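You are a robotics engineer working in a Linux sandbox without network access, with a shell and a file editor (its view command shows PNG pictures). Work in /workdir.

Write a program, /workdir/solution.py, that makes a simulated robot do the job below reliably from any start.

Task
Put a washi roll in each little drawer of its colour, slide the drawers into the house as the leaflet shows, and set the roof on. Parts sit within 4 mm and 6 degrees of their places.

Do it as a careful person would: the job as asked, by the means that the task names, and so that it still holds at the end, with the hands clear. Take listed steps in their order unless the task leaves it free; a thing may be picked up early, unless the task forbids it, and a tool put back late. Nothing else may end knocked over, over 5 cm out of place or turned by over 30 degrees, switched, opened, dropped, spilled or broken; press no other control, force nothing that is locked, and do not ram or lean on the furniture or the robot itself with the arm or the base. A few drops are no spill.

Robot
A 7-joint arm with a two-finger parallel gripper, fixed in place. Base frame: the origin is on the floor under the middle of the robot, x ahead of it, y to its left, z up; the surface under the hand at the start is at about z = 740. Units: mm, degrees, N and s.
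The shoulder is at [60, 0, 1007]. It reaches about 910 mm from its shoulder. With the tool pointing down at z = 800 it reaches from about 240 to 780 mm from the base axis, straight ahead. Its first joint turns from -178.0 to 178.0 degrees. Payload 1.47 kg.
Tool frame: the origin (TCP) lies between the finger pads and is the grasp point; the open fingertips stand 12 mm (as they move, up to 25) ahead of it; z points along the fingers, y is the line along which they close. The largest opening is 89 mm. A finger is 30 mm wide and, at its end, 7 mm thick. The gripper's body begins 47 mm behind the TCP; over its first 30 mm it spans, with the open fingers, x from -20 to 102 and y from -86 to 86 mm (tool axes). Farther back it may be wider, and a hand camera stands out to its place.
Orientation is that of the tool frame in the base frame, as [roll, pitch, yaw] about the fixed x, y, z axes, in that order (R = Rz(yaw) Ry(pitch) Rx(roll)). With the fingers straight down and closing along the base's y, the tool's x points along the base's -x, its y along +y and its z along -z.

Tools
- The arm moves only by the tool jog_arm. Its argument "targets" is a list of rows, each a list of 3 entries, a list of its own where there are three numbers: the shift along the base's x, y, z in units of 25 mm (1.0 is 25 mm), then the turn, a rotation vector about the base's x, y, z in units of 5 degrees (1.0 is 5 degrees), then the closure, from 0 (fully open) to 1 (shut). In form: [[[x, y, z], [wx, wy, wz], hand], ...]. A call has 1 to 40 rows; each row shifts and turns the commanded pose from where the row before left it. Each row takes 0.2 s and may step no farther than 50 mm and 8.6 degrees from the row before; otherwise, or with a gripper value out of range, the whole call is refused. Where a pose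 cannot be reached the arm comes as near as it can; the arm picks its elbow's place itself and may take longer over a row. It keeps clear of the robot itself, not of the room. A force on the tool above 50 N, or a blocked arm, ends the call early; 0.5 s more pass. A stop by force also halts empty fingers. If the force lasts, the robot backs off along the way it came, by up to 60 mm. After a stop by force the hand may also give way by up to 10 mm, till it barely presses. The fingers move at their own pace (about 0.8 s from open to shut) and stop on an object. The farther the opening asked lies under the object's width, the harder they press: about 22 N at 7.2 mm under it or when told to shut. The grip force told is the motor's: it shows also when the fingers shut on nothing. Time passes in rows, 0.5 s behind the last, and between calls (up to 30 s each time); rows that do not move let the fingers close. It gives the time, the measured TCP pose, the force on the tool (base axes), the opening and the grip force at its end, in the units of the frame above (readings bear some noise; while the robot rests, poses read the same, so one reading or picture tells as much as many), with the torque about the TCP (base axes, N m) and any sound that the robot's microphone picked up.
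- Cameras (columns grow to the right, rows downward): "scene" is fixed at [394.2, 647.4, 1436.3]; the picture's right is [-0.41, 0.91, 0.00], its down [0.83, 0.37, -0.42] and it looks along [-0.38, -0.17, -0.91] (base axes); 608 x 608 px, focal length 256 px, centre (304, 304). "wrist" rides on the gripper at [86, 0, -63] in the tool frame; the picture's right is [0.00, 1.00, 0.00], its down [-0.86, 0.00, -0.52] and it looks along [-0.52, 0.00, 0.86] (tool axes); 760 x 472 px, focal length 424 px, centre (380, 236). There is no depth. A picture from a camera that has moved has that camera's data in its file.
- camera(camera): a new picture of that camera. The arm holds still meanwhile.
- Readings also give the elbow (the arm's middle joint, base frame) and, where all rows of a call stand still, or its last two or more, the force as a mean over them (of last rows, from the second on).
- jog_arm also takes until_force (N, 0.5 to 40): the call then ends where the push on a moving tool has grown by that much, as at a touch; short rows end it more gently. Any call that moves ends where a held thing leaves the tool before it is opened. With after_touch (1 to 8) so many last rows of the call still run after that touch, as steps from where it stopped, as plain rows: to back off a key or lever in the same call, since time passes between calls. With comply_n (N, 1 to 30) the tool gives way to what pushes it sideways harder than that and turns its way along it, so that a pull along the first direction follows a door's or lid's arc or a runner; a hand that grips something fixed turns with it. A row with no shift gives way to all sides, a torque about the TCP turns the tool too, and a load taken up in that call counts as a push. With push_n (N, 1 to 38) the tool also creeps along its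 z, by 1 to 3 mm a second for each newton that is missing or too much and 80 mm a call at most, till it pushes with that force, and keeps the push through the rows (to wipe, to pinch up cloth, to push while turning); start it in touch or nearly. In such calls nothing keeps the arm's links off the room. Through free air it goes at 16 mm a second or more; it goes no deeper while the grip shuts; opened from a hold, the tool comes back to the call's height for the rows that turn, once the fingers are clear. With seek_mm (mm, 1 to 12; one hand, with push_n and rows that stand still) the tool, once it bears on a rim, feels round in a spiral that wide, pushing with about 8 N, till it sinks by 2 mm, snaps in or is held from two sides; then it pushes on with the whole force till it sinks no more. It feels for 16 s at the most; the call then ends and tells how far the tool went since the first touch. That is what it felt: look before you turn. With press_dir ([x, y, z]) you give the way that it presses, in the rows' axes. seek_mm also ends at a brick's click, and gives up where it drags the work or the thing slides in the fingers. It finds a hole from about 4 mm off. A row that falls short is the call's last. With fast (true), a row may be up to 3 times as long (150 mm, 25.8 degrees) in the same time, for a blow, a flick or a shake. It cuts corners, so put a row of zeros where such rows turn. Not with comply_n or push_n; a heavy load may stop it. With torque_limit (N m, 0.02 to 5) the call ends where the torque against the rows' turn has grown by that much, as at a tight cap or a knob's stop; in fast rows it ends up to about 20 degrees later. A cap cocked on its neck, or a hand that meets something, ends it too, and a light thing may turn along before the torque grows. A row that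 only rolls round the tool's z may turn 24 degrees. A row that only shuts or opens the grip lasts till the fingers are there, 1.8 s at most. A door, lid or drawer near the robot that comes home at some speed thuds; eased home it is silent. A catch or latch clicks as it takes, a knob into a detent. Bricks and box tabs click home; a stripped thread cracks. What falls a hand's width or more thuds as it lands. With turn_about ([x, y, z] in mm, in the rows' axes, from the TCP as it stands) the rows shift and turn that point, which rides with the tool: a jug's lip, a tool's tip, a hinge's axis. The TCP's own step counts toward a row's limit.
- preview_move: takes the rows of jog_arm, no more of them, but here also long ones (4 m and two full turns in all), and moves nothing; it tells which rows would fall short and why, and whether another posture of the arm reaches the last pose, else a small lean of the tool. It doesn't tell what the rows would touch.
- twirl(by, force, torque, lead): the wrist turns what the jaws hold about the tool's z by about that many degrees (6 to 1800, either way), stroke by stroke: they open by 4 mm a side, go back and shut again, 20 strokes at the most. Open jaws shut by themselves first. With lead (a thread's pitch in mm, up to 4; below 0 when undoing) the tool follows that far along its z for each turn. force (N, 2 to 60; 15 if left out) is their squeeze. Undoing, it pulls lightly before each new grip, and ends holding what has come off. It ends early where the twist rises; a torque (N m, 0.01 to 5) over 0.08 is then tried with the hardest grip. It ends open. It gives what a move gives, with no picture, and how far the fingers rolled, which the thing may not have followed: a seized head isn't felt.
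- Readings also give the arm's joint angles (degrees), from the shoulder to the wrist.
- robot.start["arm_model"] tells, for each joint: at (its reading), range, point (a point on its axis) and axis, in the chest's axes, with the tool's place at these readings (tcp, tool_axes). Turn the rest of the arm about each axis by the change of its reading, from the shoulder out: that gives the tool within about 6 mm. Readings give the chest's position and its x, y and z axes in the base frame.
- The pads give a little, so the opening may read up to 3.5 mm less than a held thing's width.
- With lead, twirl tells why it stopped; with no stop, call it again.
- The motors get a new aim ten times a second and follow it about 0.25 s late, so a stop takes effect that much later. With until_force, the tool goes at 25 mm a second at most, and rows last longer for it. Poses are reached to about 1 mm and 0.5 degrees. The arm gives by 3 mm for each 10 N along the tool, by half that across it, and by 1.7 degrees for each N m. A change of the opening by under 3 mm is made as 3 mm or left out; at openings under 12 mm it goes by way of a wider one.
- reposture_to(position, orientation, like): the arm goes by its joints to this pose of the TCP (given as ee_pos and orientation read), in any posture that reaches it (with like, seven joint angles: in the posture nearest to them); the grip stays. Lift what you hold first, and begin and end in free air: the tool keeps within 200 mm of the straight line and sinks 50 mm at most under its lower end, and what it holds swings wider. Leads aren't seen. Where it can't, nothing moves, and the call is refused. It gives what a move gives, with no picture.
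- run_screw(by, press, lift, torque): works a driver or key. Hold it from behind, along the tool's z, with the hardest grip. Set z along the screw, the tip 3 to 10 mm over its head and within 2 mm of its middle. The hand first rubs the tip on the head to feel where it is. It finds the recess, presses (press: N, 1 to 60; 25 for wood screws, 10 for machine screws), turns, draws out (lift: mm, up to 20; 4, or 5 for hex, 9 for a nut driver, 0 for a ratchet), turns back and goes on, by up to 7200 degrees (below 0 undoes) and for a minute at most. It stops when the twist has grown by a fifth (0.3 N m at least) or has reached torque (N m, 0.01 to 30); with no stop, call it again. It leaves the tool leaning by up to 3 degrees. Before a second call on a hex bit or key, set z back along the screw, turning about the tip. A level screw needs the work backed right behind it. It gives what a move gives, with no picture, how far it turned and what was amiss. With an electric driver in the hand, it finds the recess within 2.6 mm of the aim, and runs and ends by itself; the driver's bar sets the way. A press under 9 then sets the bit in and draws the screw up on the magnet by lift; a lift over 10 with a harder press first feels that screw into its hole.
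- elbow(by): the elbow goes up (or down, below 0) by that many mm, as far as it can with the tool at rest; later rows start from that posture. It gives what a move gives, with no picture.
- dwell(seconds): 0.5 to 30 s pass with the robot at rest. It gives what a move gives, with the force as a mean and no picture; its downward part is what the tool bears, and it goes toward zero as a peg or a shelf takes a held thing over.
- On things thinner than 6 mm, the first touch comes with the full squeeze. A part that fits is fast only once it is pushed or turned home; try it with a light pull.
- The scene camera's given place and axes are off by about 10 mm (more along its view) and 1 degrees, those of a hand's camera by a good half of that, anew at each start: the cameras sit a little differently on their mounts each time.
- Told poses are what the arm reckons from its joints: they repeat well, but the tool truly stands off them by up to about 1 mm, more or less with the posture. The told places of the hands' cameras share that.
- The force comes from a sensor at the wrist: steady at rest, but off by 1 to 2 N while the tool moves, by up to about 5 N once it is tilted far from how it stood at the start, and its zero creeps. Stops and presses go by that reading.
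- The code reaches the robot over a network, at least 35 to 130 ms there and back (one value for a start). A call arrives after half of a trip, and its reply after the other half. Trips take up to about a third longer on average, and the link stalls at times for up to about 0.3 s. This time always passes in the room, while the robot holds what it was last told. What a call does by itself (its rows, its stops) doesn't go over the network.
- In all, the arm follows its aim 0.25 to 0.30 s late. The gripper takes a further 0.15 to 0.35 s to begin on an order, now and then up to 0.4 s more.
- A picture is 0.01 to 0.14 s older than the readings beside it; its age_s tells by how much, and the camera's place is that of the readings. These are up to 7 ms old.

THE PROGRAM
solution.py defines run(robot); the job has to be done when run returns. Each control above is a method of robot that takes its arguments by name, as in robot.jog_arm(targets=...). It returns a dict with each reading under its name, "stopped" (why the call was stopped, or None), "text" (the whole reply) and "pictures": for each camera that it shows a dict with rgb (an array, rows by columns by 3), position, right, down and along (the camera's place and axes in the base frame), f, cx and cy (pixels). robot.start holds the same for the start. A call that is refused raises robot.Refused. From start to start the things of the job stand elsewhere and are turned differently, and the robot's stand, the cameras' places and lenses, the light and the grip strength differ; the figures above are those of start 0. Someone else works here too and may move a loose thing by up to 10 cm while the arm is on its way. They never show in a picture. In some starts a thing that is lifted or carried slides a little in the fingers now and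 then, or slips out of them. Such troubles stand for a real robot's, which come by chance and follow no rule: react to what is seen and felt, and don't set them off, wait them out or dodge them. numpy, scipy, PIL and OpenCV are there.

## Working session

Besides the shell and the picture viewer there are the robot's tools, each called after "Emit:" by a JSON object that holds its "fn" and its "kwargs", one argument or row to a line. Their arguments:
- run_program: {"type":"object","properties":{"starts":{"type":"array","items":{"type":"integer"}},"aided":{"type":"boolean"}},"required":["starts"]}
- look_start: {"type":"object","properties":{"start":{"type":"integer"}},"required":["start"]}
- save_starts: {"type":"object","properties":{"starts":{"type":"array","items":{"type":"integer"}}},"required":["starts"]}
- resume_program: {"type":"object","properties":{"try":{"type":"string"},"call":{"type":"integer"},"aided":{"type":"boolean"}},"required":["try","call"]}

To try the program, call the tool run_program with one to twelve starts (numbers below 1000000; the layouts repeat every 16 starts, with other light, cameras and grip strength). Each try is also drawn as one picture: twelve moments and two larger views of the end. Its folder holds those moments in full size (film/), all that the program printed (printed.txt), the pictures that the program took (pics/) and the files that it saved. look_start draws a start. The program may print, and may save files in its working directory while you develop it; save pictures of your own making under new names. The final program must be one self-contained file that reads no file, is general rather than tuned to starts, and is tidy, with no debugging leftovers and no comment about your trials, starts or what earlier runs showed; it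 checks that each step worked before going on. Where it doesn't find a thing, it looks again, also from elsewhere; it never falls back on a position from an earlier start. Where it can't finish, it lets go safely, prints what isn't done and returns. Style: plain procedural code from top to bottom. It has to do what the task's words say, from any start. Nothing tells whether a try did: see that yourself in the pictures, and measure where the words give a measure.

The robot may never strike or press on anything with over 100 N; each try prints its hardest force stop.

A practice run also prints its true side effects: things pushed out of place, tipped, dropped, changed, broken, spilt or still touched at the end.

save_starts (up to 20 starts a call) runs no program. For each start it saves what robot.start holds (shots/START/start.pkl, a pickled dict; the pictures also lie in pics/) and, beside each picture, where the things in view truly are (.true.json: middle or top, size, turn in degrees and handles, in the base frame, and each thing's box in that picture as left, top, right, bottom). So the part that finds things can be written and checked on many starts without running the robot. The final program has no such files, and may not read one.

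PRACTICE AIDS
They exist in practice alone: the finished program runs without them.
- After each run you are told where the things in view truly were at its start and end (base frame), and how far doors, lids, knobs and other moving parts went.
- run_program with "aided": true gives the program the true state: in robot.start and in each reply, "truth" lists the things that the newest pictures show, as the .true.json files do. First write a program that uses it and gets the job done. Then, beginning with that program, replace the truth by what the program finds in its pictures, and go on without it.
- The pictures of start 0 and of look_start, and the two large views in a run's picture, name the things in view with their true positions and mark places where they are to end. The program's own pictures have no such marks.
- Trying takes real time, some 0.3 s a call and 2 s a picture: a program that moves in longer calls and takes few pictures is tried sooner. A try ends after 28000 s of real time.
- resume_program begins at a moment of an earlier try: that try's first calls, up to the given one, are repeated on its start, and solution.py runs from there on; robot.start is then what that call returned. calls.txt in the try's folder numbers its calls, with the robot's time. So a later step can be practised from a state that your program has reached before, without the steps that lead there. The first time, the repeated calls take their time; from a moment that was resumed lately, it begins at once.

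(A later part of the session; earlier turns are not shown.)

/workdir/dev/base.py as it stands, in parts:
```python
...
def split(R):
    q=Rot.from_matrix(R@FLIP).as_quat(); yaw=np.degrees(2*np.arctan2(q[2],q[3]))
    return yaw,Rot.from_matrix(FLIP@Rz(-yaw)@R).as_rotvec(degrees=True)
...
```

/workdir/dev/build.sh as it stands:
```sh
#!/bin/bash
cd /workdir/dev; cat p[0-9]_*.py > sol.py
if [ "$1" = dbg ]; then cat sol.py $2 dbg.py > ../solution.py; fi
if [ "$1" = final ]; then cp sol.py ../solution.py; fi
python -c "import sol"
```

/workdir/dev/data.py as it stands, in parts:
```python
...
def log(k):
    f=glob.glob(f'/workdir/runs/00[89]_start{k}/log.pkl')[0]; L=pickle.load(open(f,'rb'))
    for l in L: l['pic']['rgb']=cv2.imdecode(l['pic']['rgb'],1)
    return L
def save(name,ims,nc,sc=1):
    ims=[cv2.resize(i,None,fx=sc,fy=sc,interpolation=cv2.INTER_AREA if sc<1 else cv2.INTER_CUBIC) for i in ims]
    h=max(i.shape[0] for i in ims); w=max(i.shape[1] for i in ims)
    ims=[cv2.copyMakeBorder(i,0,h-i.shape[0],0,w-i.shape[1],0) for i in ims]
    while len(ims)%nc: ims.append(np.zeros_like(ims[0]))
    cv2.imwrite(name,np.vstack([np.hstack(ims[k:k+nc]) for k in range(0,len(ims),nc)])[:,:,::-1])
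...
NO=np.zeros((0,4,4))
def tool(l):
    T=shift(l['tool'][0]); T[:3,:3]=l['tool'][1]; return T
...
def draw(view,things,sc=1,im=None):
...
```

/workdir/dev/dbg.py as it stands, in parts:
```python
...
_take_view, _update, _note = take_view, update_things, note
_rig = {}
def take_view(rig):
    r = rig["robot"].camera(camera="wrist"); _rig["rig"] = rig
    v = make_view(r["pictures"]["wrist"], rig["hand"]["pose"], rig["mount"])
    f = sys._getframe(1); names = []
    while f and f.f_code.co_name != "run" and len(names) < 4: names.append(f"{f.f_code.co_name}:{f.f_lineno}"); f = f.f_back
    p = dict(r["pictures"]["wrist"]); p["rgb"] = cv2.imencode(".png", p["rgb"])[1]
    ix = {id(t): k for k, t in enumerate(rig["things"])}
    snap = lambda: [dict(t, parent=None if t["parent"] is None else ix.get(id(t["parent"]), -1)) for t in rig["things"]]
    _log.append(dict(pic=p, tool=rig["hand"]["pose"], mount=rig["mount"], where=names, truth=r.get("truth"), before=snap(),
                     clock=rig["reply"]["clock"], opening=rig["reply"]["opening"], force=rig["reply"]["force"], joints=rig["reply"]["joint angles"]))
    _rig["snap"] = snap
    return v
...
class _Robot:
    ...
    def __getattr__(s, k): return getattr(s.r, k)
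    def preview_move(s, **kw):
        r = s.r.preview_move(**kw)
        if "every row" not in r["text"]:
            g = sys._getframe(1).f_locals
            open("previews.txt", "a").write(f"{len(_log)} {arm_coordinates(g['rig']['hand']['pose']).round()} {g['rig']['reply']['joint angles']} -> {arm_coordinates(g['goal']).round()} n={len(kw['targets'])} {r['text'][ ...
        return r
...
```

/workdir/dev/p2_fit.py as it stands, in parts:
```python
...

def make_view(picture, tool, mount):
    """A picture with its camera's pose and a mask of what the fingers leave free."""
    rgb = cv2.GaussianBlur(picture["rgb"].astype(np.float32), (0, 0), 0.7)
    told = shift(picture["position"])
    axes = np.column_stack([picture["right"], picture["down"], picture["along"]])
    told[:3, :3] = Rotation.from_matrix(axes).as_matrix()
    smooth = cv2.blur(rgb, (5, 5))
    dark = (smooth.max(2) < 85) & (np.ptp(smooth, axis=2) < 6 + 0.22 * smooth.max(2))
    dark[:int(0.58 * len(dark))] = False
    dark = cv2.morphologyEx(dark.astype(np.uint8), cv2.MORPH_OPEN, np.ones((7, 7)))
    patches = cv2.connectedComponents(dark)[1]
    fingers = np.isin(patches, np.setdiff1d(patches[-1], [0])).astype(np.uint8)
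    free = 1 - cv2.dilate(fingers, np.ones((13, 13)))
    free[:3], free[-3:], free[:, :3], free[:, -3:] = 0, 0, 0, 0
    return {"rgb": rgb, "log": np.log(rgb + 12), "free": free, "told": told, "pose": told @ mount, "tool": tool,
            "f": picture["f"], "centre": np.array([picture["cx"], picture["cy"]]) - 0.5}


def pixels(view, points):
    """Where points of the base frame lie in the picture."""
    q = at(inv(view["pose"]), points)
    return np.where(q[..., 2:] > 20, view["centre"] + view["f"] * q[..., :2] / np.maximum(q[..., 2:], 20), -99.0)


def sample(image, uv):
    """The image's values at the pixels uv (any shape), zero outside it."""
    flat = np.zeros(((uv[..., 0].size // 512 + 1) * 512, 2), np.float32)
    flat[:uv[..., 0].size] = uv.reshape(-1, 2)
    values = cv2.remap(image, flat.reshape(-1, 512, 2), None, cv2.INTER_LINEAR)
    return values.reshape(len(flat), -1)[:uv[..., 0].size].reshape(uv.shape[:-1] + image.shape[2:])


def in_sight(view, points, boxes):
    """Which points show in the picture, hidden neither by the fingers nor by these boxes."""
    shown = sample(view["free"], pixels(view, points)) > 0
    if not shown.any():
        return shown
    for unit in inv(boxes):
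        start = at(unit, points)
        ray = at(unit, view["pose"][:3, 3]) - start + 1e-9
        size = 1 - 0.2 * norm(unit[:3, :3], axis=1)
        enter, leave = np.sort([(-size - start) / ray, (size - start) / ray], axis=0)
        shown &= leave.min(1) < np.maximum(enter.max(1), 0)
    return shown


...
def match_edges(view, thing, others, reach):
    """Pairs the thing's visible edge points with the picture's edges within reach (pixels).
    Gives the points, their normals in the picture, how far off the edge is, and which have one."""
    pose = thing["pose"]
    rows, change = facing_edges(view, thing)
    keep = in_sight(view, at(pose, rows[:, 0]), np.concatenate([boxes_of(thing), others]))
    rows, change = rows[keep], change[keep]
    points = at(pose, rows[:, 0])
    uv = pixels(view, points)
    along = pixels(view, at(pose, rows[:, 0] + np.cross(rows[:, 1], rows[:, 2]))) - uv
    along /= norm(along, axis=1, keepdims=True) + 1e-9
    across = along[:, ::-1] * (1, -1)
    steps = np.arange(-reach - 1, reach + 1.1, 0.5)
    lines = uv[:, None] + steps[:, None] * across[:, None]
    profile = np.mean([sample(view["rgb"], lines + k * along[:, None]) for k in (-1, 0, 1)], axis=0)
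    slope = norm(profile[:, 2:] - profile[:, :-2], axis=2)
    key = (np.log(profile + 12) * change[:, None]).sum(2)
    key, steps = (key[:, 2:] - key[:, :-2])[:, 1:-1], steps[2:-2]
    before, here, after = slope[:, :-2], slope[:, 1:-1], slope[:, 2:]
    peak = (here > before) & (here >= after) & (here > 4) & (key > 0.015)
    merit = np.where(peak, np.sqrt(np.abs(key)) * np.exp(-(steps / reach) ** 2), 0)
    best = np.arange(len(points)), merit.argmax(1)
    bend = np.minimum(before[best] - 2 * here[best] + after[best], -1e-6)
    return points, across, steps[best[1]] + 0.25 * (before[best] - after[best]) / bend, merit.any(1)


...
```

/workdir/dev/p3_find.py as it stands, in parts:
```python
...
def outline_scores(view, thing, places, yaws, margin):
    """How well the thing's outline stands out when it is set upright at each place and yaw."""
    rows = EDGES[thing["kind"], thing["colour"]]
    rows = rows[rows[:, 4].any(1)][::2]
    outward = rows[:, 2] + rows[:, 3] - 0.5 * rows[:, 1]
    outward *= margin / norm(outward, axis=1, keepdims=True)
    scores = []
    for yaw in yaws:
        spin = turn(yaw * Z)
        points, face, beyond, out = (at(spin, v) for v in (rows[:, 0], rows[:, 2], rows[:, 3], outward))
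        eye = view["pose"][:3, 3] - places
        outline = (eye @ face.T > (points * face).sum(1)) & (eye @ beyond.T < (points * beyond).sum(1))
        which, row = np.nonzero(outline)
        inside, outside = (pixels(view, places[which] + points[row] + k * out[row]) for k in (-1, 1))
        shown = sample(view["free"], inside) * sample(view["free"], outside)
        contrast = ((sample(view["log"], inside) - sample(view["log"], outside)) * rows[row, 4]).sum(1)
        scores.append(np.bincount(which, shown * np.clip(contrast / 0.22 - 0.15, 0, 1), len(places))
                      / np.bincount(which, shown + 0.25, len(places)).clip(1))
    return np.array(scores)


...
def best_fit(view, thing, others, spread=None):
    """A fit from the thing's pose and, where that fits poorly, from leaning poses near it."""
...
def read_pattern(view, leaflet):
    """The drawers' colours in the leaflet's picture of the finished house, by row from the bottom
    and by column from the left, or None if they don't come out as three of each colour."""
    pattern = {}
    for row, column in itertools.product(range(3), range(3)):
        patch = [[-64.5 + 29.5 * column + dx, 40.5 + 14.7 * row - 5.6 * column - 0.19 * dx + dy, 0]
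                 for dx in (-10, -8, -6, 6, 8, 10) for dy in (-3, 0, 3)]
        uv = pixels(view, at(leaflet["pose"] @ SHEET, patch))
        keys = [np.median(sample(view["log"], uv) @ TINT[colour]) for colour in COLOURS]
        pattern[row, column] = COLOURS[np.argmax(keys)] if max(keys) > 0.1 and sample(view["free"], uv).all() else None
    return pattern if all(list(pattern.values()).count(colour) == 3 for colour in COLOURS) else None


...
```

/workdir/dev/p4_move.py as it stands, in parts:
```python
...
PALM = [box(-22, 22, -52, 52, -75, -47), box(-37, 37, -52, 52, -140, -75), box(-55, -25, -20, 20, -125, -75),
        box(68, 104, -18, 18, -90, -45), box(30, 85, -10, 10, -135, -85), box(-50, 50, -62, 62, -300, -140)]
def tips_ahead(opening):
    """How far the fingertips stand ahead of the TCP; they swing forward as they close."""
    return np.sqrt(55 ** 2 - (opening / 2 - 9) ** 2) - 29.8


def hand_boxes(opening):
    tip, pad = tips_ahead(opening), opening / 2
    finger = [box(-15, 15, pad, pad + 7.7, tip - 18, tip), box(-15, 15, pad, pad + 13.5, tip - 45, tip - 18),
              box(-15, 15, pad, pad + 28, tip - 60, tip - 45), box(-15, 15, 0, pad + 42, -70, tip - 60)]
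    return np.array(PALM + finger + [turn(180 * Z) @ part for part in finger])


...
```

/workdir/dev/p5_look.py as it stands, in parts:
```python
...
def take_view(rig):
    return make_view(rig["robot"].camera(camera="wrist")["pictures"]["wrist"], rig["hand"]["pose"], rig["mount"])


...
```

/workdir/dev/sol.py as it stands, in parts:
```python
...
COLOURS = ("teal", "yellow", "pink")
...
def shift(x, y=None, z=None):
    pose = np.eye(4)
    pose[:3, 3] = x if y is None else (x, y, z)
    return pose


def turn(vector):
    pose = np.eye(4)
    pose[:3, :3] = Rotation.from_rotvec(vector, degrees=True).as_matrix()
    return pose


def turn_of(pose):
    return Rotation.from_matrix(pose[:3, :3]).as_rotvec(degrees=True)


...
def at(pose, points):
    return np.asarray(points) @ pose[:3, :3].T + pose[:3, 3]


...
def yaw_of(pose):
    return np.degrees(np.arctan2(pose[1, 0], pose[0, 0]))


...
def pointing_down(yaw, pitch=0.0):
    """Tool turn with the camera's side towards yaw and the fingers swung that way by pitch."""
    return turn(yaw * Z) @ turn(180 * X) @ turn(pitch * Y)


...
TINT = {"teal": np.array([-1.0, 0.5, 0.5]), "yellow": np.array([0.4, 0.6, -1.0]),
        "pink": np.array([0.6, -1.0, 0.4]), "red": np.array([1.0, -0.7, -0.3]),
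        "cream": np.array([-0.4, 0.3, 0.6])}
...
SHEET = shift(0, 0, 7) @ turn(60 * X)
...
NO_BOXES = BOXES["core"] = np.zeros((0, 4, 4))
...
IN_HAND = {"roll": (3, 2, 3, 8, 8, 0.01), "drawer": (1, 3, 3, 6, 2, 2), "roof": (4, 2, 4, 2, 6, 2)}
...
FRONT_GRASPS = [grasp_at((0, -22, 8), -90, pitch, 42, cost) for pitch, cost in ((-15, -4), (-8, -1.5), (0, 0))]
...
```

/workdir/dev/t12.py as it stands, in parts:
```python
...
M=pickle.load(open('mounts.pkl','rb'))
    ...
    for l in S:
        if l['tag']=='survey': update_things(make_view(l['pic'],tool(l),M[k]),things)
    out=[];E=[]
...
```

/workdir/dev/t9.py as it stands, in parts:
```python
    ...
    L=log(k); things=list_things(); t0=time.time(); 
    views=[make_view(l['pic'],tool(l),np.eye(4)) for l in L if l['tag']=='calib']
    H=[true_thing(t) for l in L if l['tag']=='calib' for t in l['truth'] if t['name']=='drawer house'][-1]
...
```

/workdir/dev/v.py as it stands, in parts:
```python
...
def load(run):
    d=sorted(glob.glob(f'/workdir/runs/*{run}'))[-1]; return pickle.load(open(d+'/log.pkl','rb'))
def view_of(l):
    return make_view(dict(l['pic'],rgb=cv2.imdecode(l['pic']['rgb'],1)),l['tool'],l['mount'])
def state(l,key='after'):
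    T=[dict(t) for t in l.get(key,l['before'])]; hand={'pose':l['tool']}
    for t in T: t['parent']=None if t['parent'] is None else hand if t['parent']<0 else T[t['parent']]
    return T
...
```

```bash
cd /workdir/dev && python v.py 32 list 16-55; cat ../runs/012_start32/previews.txt | cut -c1-300 | head -5; python v.py 32 19-36 sc=0.5 nc=5
```

```text
16 71.6 look:746<pick:911<fill:956 [682  53 844  -7   0   1] o 44.0 f [-0.1, -0.3, 0.5]
17 74.3 look:746<pick:911<fill:956 [682  53 808  -7   0   0] o 44.0 f [-0.4, -0.4, 0.4]
18 85.9 check_hold:887<pick:923<fill:956 [683  53 842  -7   0   0] o 29.6 f [-0.2, -0.2, 0.2]
19 92.6 check_hold:887<fill:964 [606 113 838  -6   2   6] o 29.6 f [-0.1, -0.9, 0.3]
20 105.1 look:746<fill:975 [606 113 838  -5   0  -1] o 37.6 f [0.0, -0.3, 0.5]
21 113.7 look:746<pick:911<insert:1003 [ 581  114  841 -155    0  -14] o 48.4 f [-0.4, -0.3, 0.3]
22 116.3 look:746<pick:911<insert:1003 [ 581  114  806 -154    0  -15] o 48.4 f [-0.5, -0.7, 0.3]
23 128.3 check_hold:887<pick:923<insert:1003 [ 581  114  841 -155    0  -15] o 40.0 f [-0.3, -0.5, -0.2]
24 132.0 check_hold:887<insert:1008 [ 543   87  845 -154    0  -15] o 40.0 f [-0.9, -0.2, 0.0]
25 139.7 check_hold:887<insert:1012 [ 548   86  792 -160    0   -7] o 40.0 f [-0.4, -0.2, 0.4]
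26 146.7 check_hold:887<insert:1014 [ 562   86  786 -156    0  -14] o 40.0 f [-0.4, -0.5, 0.3]
27 148.7 check_hold:887<insert:1017 [ 581   85  786 -156    0  -14] o 40.0 f [-0.3, -0.5, 0.1]
28 157.0 look:746<insert:1025 [ 555   86  784 -155    0    0] o 0.0 f [0.0, -0.4, 0.5]
29 159.4 look:746<insert:1027 [ 578   85  783 -156    0    0] o 0.0 f [-0.2, -0.5, 0.5]
30 163.6 look:746<insert:1031 [ 551   86  854 -155    0    0] o 60.4 f [-0.1, -0.2, 0.4]
31 173.2 look:746<pick:911<fill:956 [646  50 842   5   0   0] o 44.4 f [0.0, -0.5, 0.5]
32 175.7 look:746<pick:911<fill:956 [646  50 808   5   0   0] o 44.4 f [0.0, -0.6, 0.9]
33 187.2 check_hold:887<pick:923<fill:956 [645  50 842   5   0   0] o 30.0 f [0.2, -0.4, 0.5]
34 195.3 check_hold:887<fill:964 [537 121 839 -15  -1   5] o 20.4 f [-0.2, -0.5, 1.0]
35 203.2 look:746<pick:911<insert:1003 [535 118 841  97   0 -15] o 56.4 f [0.0, -0.5, 0.8]
36 205.9 look:746<pick:911<insert:1003 [536 118 806  97   0 -15] o 56.4 f [0.5, -0.7, 1.0]
37 217.8 check_hold:887<pick:923<insert:1003 [535 117 840  97   0 -15] o 38.4 f [0.4, -0.8, 1.0]
38 225.8 check_hold:887<insert:1008 [ 524   83  870 -158    0  -16] o 38.4 f [-0.2, -0.5, -0.3]
39 234.0 check_hold:887<insert:1012 [ 526   82  819 -164   -1   -7] o 38.4 f [-0.1, -0.6, 0.5]
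40 241.3 check_hold:887<insert:1014 [ 541   82  812 -159    0  -15] o 38.4 f [-0.1, -0.8, -0.4]
41 244.0 check_hold:887<insert:1017 [ 562   81  810 -160    0  -16] o 38.4 f [-0.5, -0.9, -0.8]
42 252.7 look:746<insert:1025 [ 538   82  809 -159    0    0] o 0.0 f [0.1, -0.9, 0.6]
43 255.2 look:746<insert:1027 [ 561   81  809 -160    0    0] o 0.0 f [-0.2, -0.3, 0.7]
44 259.6 look:746<insert:1031 [ 533   82  878 -159    0    0] o 59.6 f [0.0, -0.4, 0.9]
45 265.9 look:746<find:868<pick:902<fill:956 [ 498  108 1061    0    0   31] o 60.0 f [-0.2, -1.3, 0.0]
46 273.5 look:746<pick:911<insert:1003 [414  98 841  80   0 -15] o 56.0 f [0.4, -0.5, 1.3]
47 276.1 look:746<pick:911<insert:1003 [413  98 806  81   0 -15] o 55.6 f [0.2, -0.6, 1.3]
48 287.6 check_hold:887<pick:923<insert:1003 [413  98 842  81   0 -15] o 39.6 f [0.0, -0.9, 0.7]
49 295.4 check_hold:887<insert:1008 [ 515   78  896 -166   -1  -15] o 39.6 f [-0.5, -0.8, 0.0]
50 303.6 check_hold:887<insert:1012 [ 522   77  842 -171    0   -7] o 39.6 f [-0.3, -0.4, 0.2]
51 310.6 check_hold:887<insert:1014 [ 537   77  836 -167   -1  -14] o 39.6 f [-0.6, -0.6, 1.2]
52 312.9 check_hold:887<insert:1017 [ 559   76  836 -168   -1  -14] o 39.6 f [-0.8, -2.5, 3.4]
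53 321.2 look:746<insert:1025 [ 531   77  834 -167    0    0] o 0.0 f [-0.1, -0.9, 1.3]
54 323.6 look:746<insert:1027 [ 556   76  833 -168    0    0] o 0.0 f [-0.4, -0.3, 0.7]
55 328.0 look:746<insert:1031 [ 526   77  904 -166    0    0] o 60.4 f [-0.2, -0.5, 0.5]cat: ../runs/012_start32/previews.txt: No such file or directory
```

View /workdir/dev/t.png

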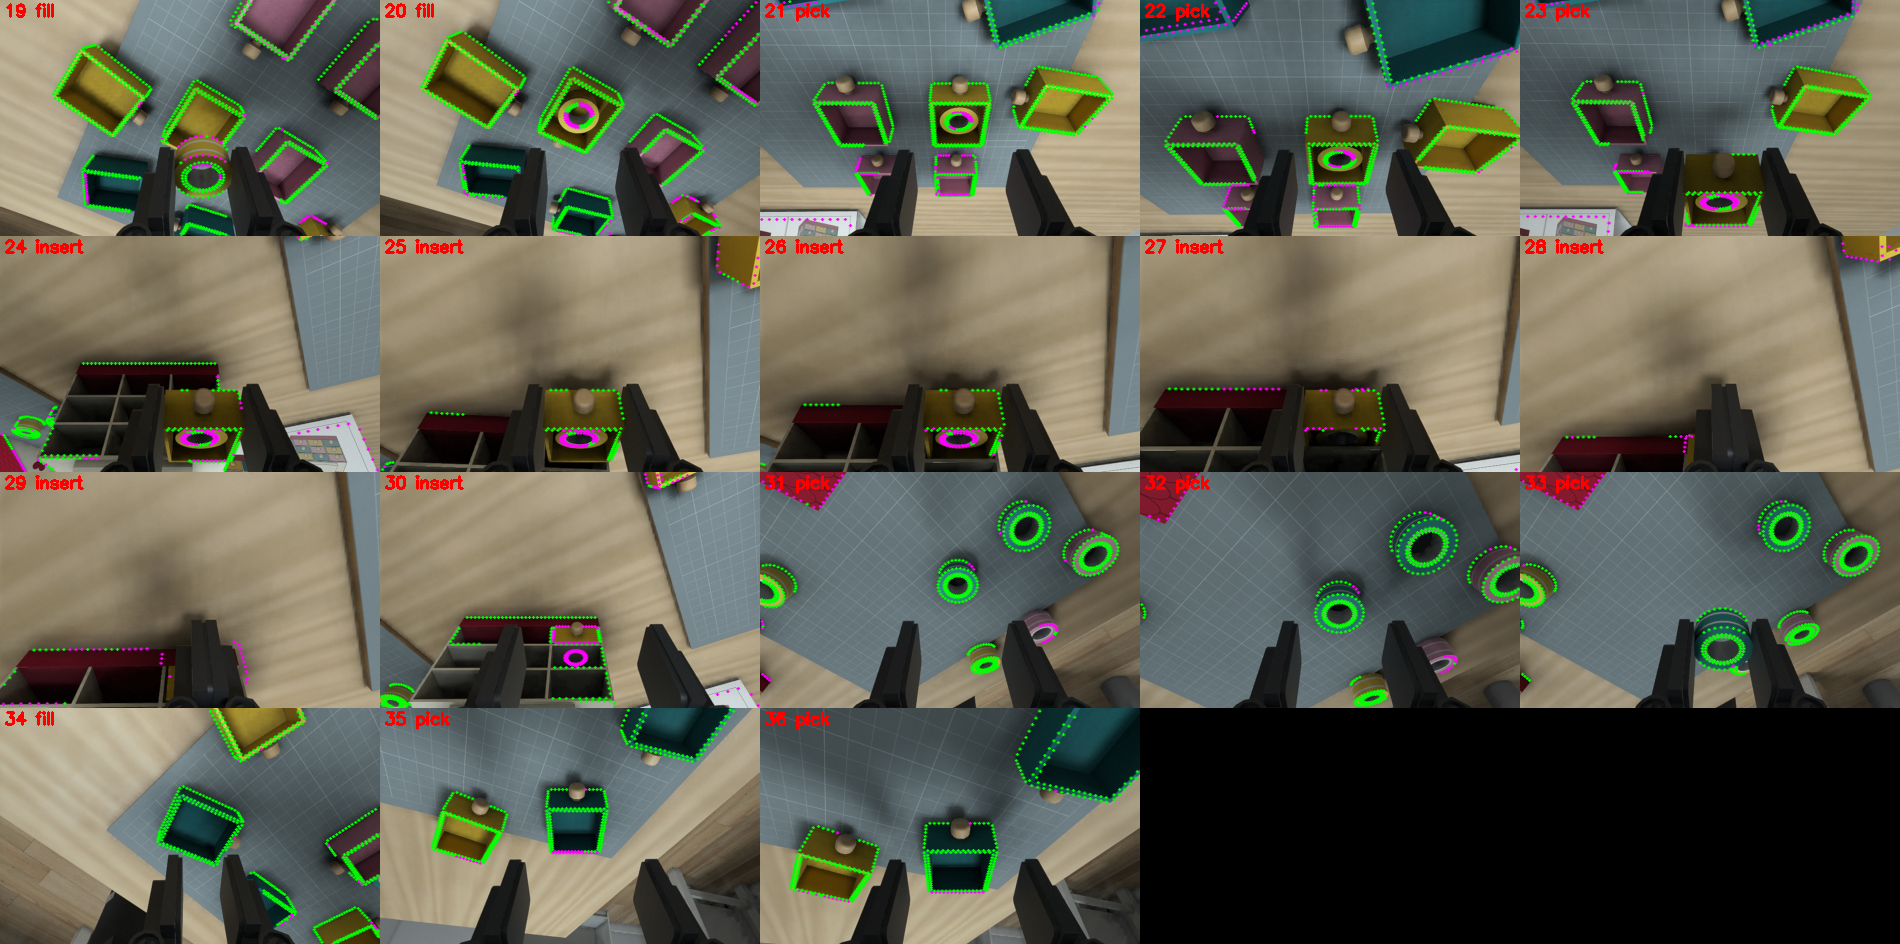

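```bash
cd /workdir/dev && cat > h.py <<'EOF'
from v import *
L=load(sys.argv[1]); a,b=map(int,sys.argv[2].split('-')); last=None
for i in range(a,min(b+1,len(L))):
    l=L[i]; T=state(l); H=[t for t in l['truth'] if t['name']=='drawer house']
    if not H: continue
    H=H[0]; h=T[1]['pose']; held=[t for t in T if t['parent'] is not None and 'kind' not in t['parent']]
    print(i,l['where'][1],'true',H['centre'],H['yaw'],H['tilt'],'est',None if h is None else (h[:3,3].round(1),round(yaw_of(h),1)),T[1]['seen'],*[(inv(t['seat'])[:3,3].round(1),turn_of(t['seat']@pointing_down(-90,-15)).round(1)) for t in held if t['kind']=='drawer'])
EOF
python h.py 32 14-55; python v.py 32 37-55 sc=0.5 nc=5
```

```text
14 survey:811 true [172.0, 600.0, 789.0] -29.0 0 est (array([172.6, 600.5, 738.9]), np.float64(-28.7)) True
15 survey:811 true [172.0, 600.0, 789.0] -29.0 0 est (array([172.6, 600.5, 738.9]), np.float64(-28.7)) True
16 pick:911 true [172.0, 600.0, 789.0] -29.0 0 est (array([172.6, 600.5, 738.9]), np.float64(-28.7)) False
17 pick:911 true [172.0, 600.0, 789.0] -29.0 0 est (array([172.6, 600.5, 738.9]), np.float64(-28.7)) False
18 pick:923 true [172.0, 600.0, 789.0] -29.0 0 est (array([172.6, 600.5, 738.9]), np.float64(-28.7)) False
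19 fill:964 true [172.0, 600.0, 789.0] -29.0 0 est (array([172.6, 600.5, 738.9]), np.float64(-28.7)) False
20 fill:975 true [172.0, 600.0, 789.0] -29.0 0 est (array([172.6, 600.5, 738.9]), np.float64(-28.7)) False
21 pick:911 true [172.0, 600.0, 789.0] -29.0 0 est (array([172.6, 600.5, 738.9]), np.float64(-28.7)) False
22 pick:911 true [172.0, 600.0, 789.0] -29.0 0 est (array([172.6, 600.5, 738.9]), np.float64(-28.7)) False
23 pick:923 true [172.0, 600.0, 789.0] -29.0 0 est (array([172.6, 600.5, 738.9]), np.float64(-28.7)) False (array([ -0.8, -29.6,  31.9]), array([-0.2,  0. ,  0.1]))
24 insert:1008 true [172.0, 600.0, 789.0] -29.0 0 est (array([172.6, 600.5, 738.9]), np.float64(-28.7)) False (array([ -1. , -29.1,  32.5]), array([-0.3,  0.1, -0. ]))
25 insert:1012 true [172.0, 600.0, 789.0] -29.0 0 est (array([172.6, 600.5, 738.9]), np.float64(-28.7)) False (array([ -1.2, -28.1,  31.8]), array([ 0. , -0.8,  0.6]))
26 insert:1014 true [172.0, 600.0, 789.0] -29.0 0 est (array([172.6, 600.5, 738.9]), np.float64(-28.7)) False (array([ -1.4, -27.8,  31.4]), array([-0.2, -0.9,  0.4]))
27 insert:1017 true [172.0, 600.0, 789.0] -29.0 0 est (array([172.6, 600.5, 738.9]), np.float64(-28.7)) False (array([ -1.5, -27.7,  31.4]), array([-0.6, -1.5, -0. ]))
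28 insert:1025 true [172.0, 600.0, 789.0] -29.0 0 est (array([172.6, 600.5, 738.9]), np.float64(-28.7)) False
29 insert:1027 true [172.0, 600.0, 789.0] -29.0 0 est (array([172.6, 600.5, 738.9]), np.float64(-28.7)) False
30 insert:1031 true [172.0, 600.0, 789.0] -29.0 0 est (array([172.5, 600.8, 739.2]), np.float64(-28.8)) True
31 pick:911 true [172.0, 600.0, 789.0] -29.0 0 est (array([172.5, 600.8, 739.2]), np.float64(-28.8)) False
32 pick:911 true [172.0, 600.0, 789.0] -29.0 0 est (array([172.5, 600.8, 739.2]), np.float64(-28.8)) False
33 pick:923 true [172.0, 600.0, 789.0] -29.0 0 est (array([172.5, 600.8, 739.2]), np.float64(-28.8)) False
34 fill:964 true [172.0, 600.0, 789.0] -29.0 0 est (array([172.5, 600.8, 739.2]), np.float64(-28.8)) False
35 pick:911 true [172.0, 600.0, 789.0] -29.0 0 est (array([172.5, 600.8, 739.2]), np.float64(-28.8)) False
36 pick:911 true [172.0, 600.0, 789.0] -29.0 0 est (array([172.5, 600.8, 739.2]), np.float64(-28.8)) False
37 pick:923 true [172.0, 600.0, 789.0] -29.0 0 est (array([172.5, 600.8, 739.2]), np.float64(-28.8)) False (array([ -0.8, -29.9,  31.3]), array([0.5, 0.3, 0.2]))
38 insert:1008 true [172.0, 600.0, 789.0] -29.0 0 est (array([172.5, 600.8, 739.2]), np.float64(-28.8)) False (array([ -0.9, -33.5,  33.3]), array([0.3, 0.1, 0.1]))
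39 insert:1012 true [172.0, 600.0, 789.0] -29.0 0 est (array([172.5, 600.8, 739.2]), np.float64(-28.8)) False (array([ -0.9, -33.5,  33.3]), array([0.3, 0.1, 0.1]))
40 insert:1014 true [173.0, 602.0, 789.0] -28.0 1 est (array([172.5, 600.8, 739.2]), np.float64(-28.8)) False (array([ -1.1, -30.1,  31.5]), array([ 0. ,  1.5, -0.4]))
41 insert:1017 true [174.0, 605.0, 789.0] -27.0 0 est (array([172.5, 600.8, 739.2]), np.float64(-28.8)) False (array([ -1.1, -30.1,  31.5]), array([ 0. ,  1.5, -0.4]))
42 insert:1025 true [174.0, 604.0, 789.0] -27.0 0 est (array([172.5, 600.8, 739.2]), np.float64(-28.8)) False
43 insert:1027 true [174.0, 605.0, 789.0] -27.0 0 est (array([172.5, 600.8, 739.2]), np.float64(-28.8)) False
44 insert:1031 true [174.0, 605.0, 789.0] -27.0 0 est (array([172.5, 600.8, 739.2]), np.float64(-28.8)) False
45 find:868 true [174.0, 605.0, 789.0] -27.0 0 est (array([174. , 604.9, 739.1]), np.float64(-26.8)) True
46 pick:911 true [174.0, 605.0, 789.0] -27.0 0 est (array([174. , 604.9, 739.1]), np.float64(-26.8)) False
47 pick:911 true [174.0, 605.0, 789.0] -27.0 0 est (array([174. , 604.9, 739.1]), np.float64(-26.8)) False
48 pick:923 true [174.0, 605.0, 789.0] -27.0 0 est (array([174. , 604.9, 739.1]), np.float64(-26.8)) False (array([ -0.1, -29.2,  32.2]), array([ 0.9, -0.4,  0. ]))
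49 insert:1008 true [174.0, 605.0, 789.0] -27.0 0 est (array([174.1, 604.8, 739.4]), np.float64(-26.9)) True (array([ -1. , -28.5,  32. ]), array([ 0.9, -0.4,  0.2]))
50 insert:1012 true [174.0, 605.0, 789.0] -27.0 0 est (array([174.1, 604.8, 739.4]), np.float64(-26.9)) False (array([ -1.3, -27.5,  31.6]), array([ 0.8, -1.1,  0.2]))
51 insert:1014 true [174.0, 606.0, 789.0] -26.0 0 est (array([173.9, 607.1, 739.4]), np.float64(-26.3)) True (array([ -1. , -26.6,  31.2]), array([ 1.2, -1.6,  0.5]))
52 insert:1017 true [176.0, 614.0, 789.0] -24.0 0 est (array([173.9, 607.1, 739.4]), np.float64(-26.3)) False (array([ -1. , -26.6,  31.2]), array([ 1.2, -1.6,  0.5]))
53 insert:1025 true [176.0, 614.0, 789.0] -24.0 0 est (array([173.9, 607.1, 739.4]), np.float64(-26.3)) False
54 insert:1027 true [176.0, 615.0, 789.0] -24.0 0 est (array([173.9, 607.1, 739.4]), np.float64(-26.3)) False
55 insert:1031 true [176.0, 615.0, 789.0] -24.0 0 est (array([176.4, 614.9, 738.9]), np.float64(-23.7)) True
```

View /workdir/dev/t.png

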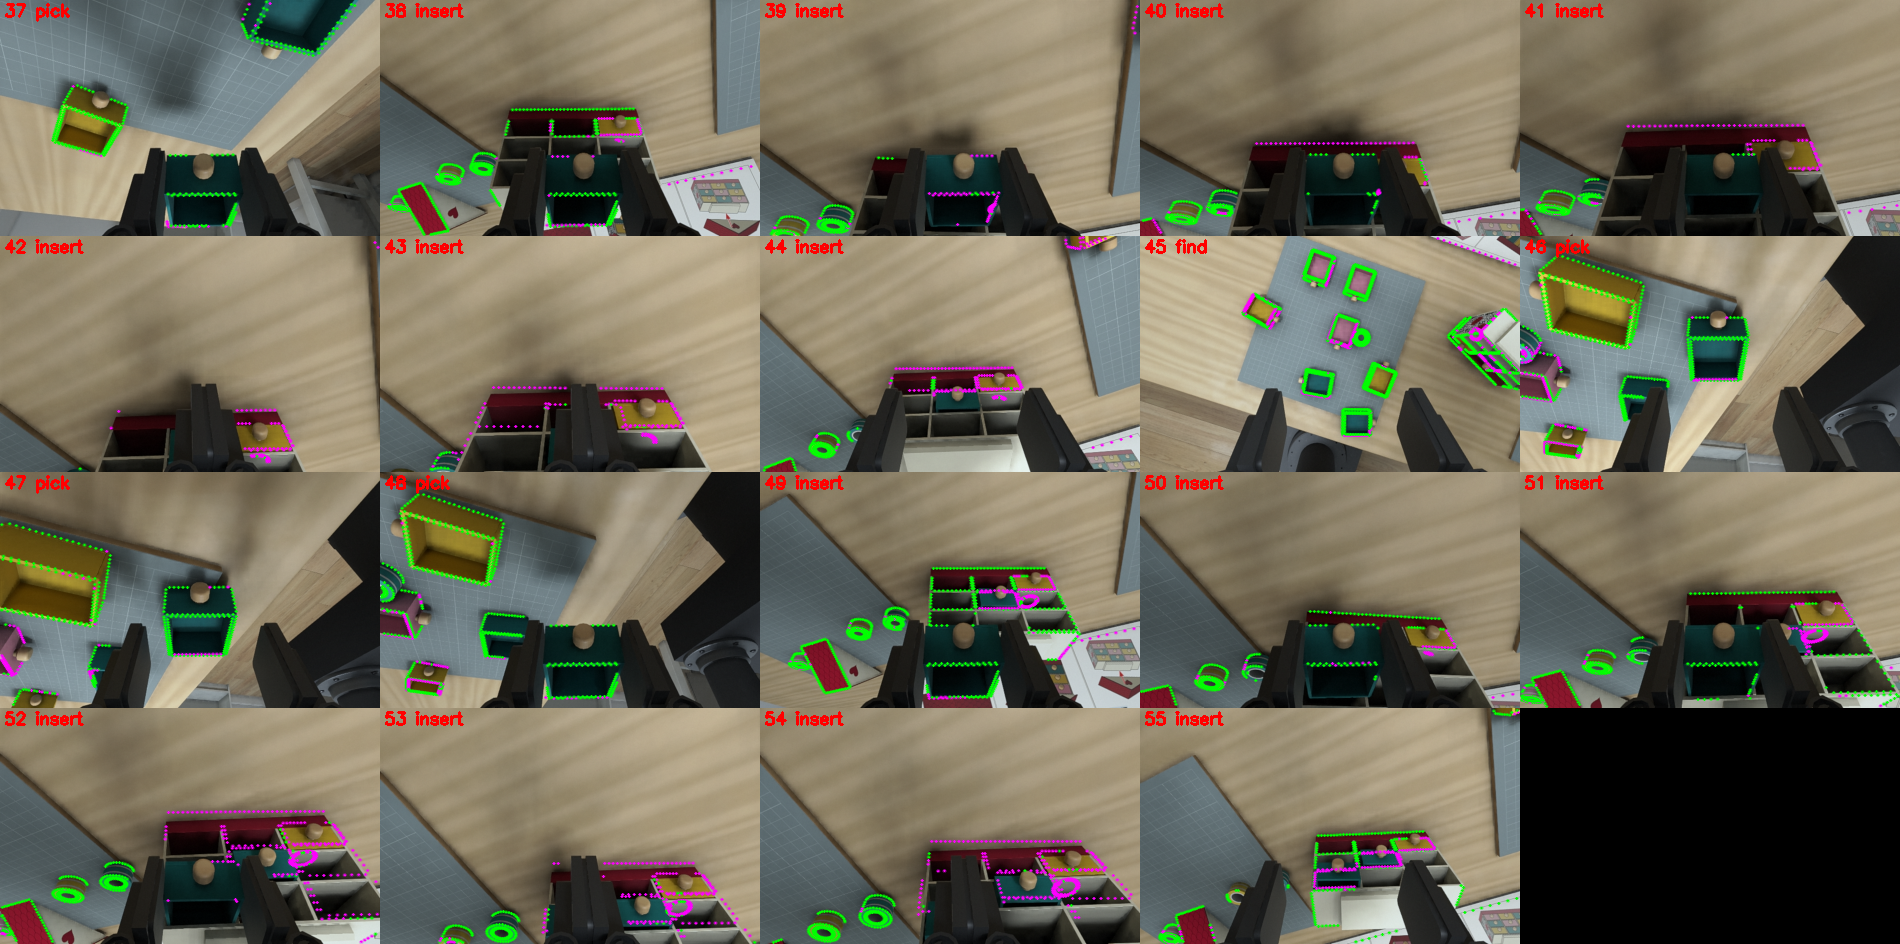

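```bash
cd /workdir/dev && python - <<'EOF'
from v import *
L=load('32'); ims=[]
for i in (23,37,38,39,49,51):
    im=cv2.imdecode(L[i]['pic']['rgb'],1)[250:472,230:560]
    ims.append((255*(im/255.)**0.55).astype(np.uint8))
save('t.png',ims,3,1.9)
EOF
```

```text
(no output)
```

View /workdir/dev/t.png

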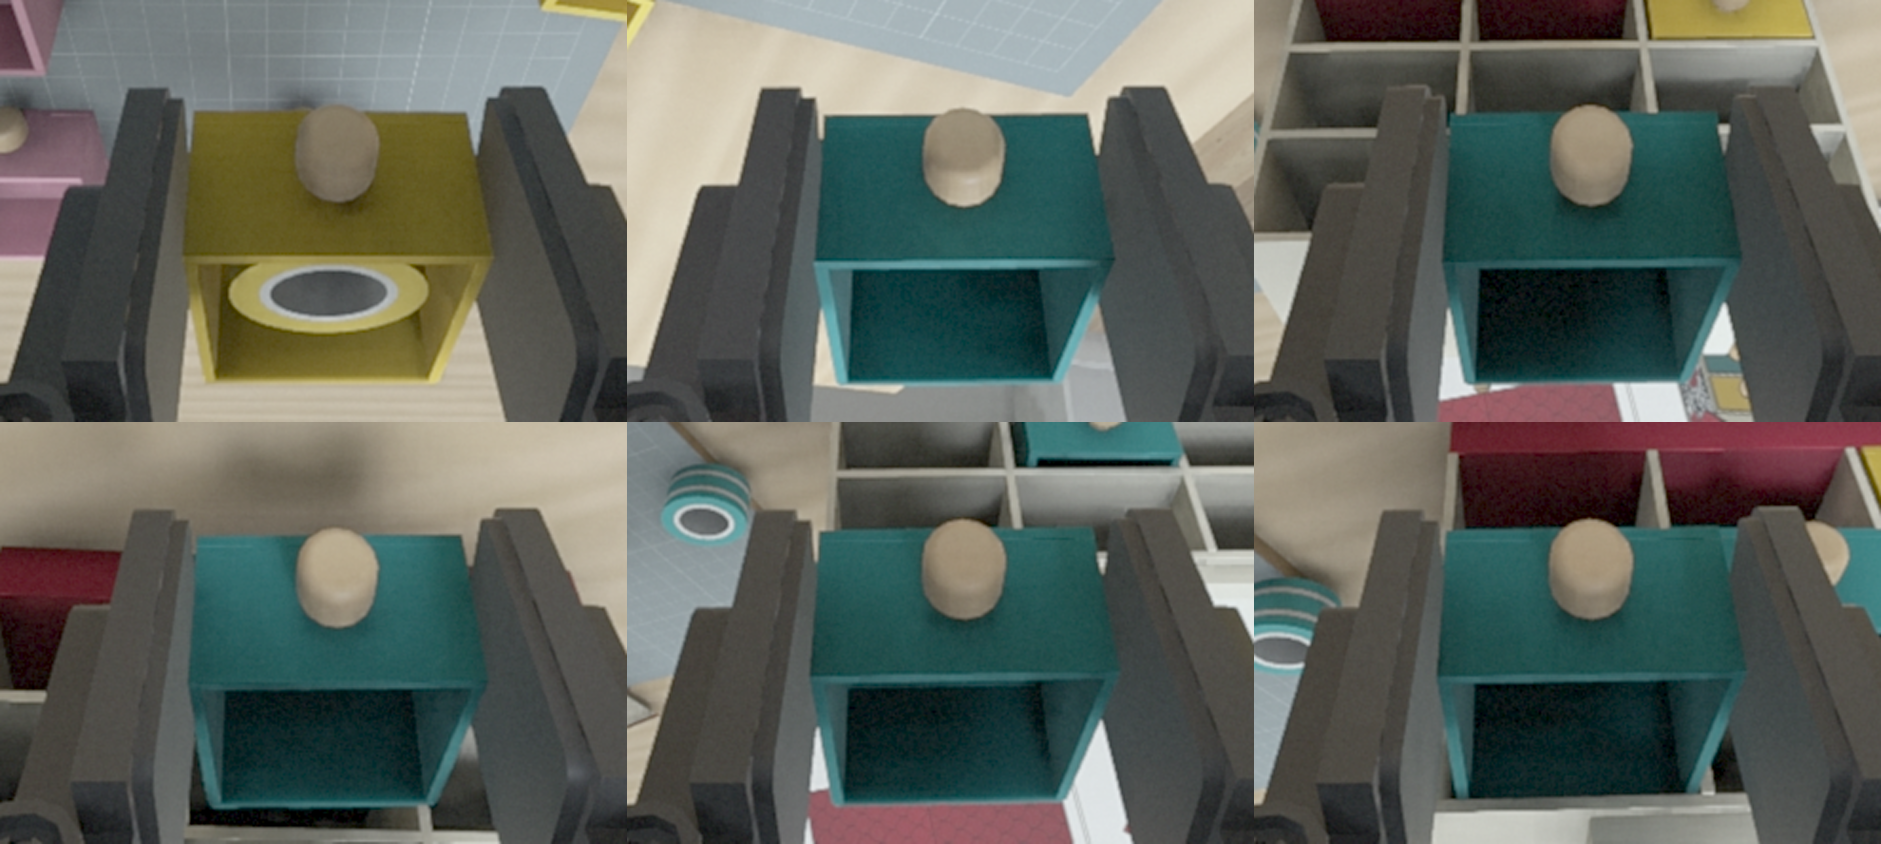

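```bash
cd /workdir/dev && python - <<'EOF'
s=open('p2_fit.py').read()
a=s.index('def make_view'); b=s.index('def pixels')
s=s[:a]+'''def make_view(picture, mount, fingers):
    """A picture with its camera's pose and the boxes of the fingers in front of it."""
    rgb = cv2.GaussianBlur(picture["rgb"].astype(np.float32), (0, 0), 0.7)
    told = shift(picture["position"])
    axes = np.column_stack([picture["right"], picture["down"], picture["along"]])
    told[:3, :3] = Rotation.from_matrix(axes).as_matrix()
    return {"rgb": rgb, "log": np.log(rgb + 12), "told": told, "pose": told @ mount, "fingers": fingers,
            "f": picture["f"], "centre": np.array([picture["cx"], picture["cy"]]) - 0.5}


def in_picture(view, uv):
    return (np.abs(uv - view["centre"]) < view["centre"] - 3).all(-1)


'''+s[b:]
s=s.replace('''    shown = sample(view["free"], pixels(view, points)) > 0
    if not shown.any():
        return shown
    for unit in inv(boxes):''','''    shown = in_picture(view, pixels(view, points))
    if not shown.any():
        return shown
    for unit in inv(np.concatenate([boxes, view["fingers"]])):''')
s=s.replace("peak = (here > before) & (here >= after) & (here > 4) & (key > 0.015)","peak = (here > before) & (here >= after) & (here > 1.5 + 0.02 * profile[:, 2:-2].mean(2)) & (key > 0.015)")
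open('p2_fit.py','w').write(s)
s=open('p3_find.py').read()
s=s.replace('''shown = sample(view["free"], inside) * sample(view["free"], outside)''','''shown = in_picture(view, inside) & in_picture(view, outside)''')
s=s.replace('''        uv = pixels(view, at(leaflet["pose"] @ SHEET, patch))
        keys = [np.median(sample(view["log"], uv) @ TINT[colour]) for colour in COLOURS]
        pattern[row, column] = COLOURS[np.argmax(keys)] if max(keys) > 0.1 and sample(view["free"], uv).all() else None
''','''        patch = at(leaflet["pose"] @ SHEET, patch)
        keys = [np.median(sample(view["log"], pixels(view, patch)) @ TINT[colour]) for colour in COLOURS]
        pattern[row, column] = COLOURS[np.argmax(keys)] if max(keys) > 0.1 and in_sight(view, patch, NO_BOXES).all() else None
''')
open('p3_find.py','w').write(s)
s=open('p4_move.py').read()
s=s.replace('''def hand_boxes(opening):
    tip, pad = tips_ahead(opening), opening / 2
''','''def finger_boxes(opening):
    tip, pad = tips_ahead(opening), opening / 2
''').replace('''    return np.array(PALM + finger + [turn(180 * Z) @ part for part in finger])
''','''    return np.array(finger + [turn(180 * Z) @ part for part in finger])


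def hand_boxes(opening):
    return np.concatenate([PALM, finger_boxes(opening)])
''')
open('p4_move.py','w').write(s)
s=open('p5_look.py').read()
s=s.replace('''    return make_view(rig["robot"].camera(camera="wrist")["pictures"]["wrist"], rig["hand"]["pose"], rig["mount"])''','''    fingers = rig["hand"]["pose"] @ finger_boxes(rig["reply"]["opening"] + (3.5 if rig["reply"]["grasp_force"] > 5 else 0))
    return make_view(rig["robot"].camera(camera="wrist")["pictures"]["wrist"], rig["mount"], fingers)''')
open('p5_look.py','w').write(s)
s=open('dbg.py').read()
s=s.replace('''    v = make_view(r["pictures"]["wrist"], rig["hand"]["pose"], rig["mount"])
''','''    v = _take_view(rig)
''').replace('''    r = rig["robot"].camera(camera="wrist"); _rig["rig"] = rig
''','').replace('''    f = sys._getframe(1); names = []
    while f and f.f_code.co_name != "run"''','''    r = _rig["r"]; f = sys._getframe(1); names = []
    while f and f.f_code.co_name != "run"''').replace('''    def preview_move(s, **kw):''','''    def camera(s, **kw):
        _rig["r"] = s.r.camera(**kw); return _rig["r"]
    def preview_move(s, **kw):''').replace('mount=rig["mount"], where','mount=rig["mount"], fingers=v["fingers"], where')
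open('dbg.py','w').write(s)
s=open('v.py').read()
s=s.replace("l['tool'],l['mount'])","l['mount'],l.get('fingers',l['tool']@finger_boxes(l['opening']+3.5)))")
open('v.py','w').write(s)
for f in ('t9.py','t12.py','t7.py'):
    s=open(f).read()
    s=s.replace("make_view(l['pic'],tool(l),np.eye(4))","make_view(l['pic'],np.eye(4),tool(l)@finger_boxes(l['opening']))").replace("make_view(l['pic'],tool(l),M[k])","make_view(l['pic'],M[k],tool(l)@finger_boxes(l['opening']))")
    open(f,'w').write(s)
EOF
./build.sh; cat > t13.py <<'EOF'
from v import *
L=load('32'); ims=[]
for grp in ((23,24,25,26),(37,38,39,40),(48,49,50,51)):
    for i in grp:
        l=L[i]; T=state(l,'before'); t=[t for t in T if t['parent'] is not None and 'kind' not in t['parent']][0]
        v=view_of(l); t['pose']=l['tool']@inv(FRONT_GRASPS[0]['tool'])
        f=best_fit(v,t,NO,IN_HAND['drawer']); s=inv(f['pose'])@l['tool']
        print(i,s[:3,3].round(2),turn_of(inv(s)@pointing_down(-90,-15)).round(1),round(f['support'],2),round(f['shown'],2))
        ims.append(draw(v,[f],2)[500:944,460:1120])
print(FRONT_GRASPS[0]['tool'][:3,3])
save('t.png',ims,4,0.72)
EOF
python t13.py
```

```text
23 [  0.6 -34.9  34.4] [-0.2 -0.3  0.3] 0.76 0.97
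24 [  0.6 -34.4  35.1] [ 0.1 -0.8  0.3] 0.8 0.97
25 [  0.5 -34.9  35. ] [-0.1 -1.   0.5] 0.77 0.97
26 [  0.6 -34.1  34. ] [-0.1  0.8  0.5] 0.62 0.97
37 [ -0.3 -33.7  33. ] [ 0.1  0.2 -0.2] 0.67 0.92
38 [  2.3 -28.9  31.2] [2.5 0.4 2.4] 0.5 0.9
39 [ -1.8 -29.5  31.2] [-0.1  0.5 -0.5] 0.67 0.87
40 [ -0.5 -33.9  33.2] [ 0.1  0.5 -0.7] 0.65 0.92
48 [ -0.5 -29.3  32.2] [ 0.5 -0.5 -0.3] 0.74 0.97
49 [  0.9 -28.7  32.1] [ 0.8 -0.4  0.2] 0.69 0.95
50 [  1.1 -29.1  32.2] [ 0.8 -0.3  0.3] 0.71 0.9
51 [  0.9 -34.3  34.6] [ 0.8 -0.6  0. ] 0.77 0.97
[  0.  -28.2  31.1]
```

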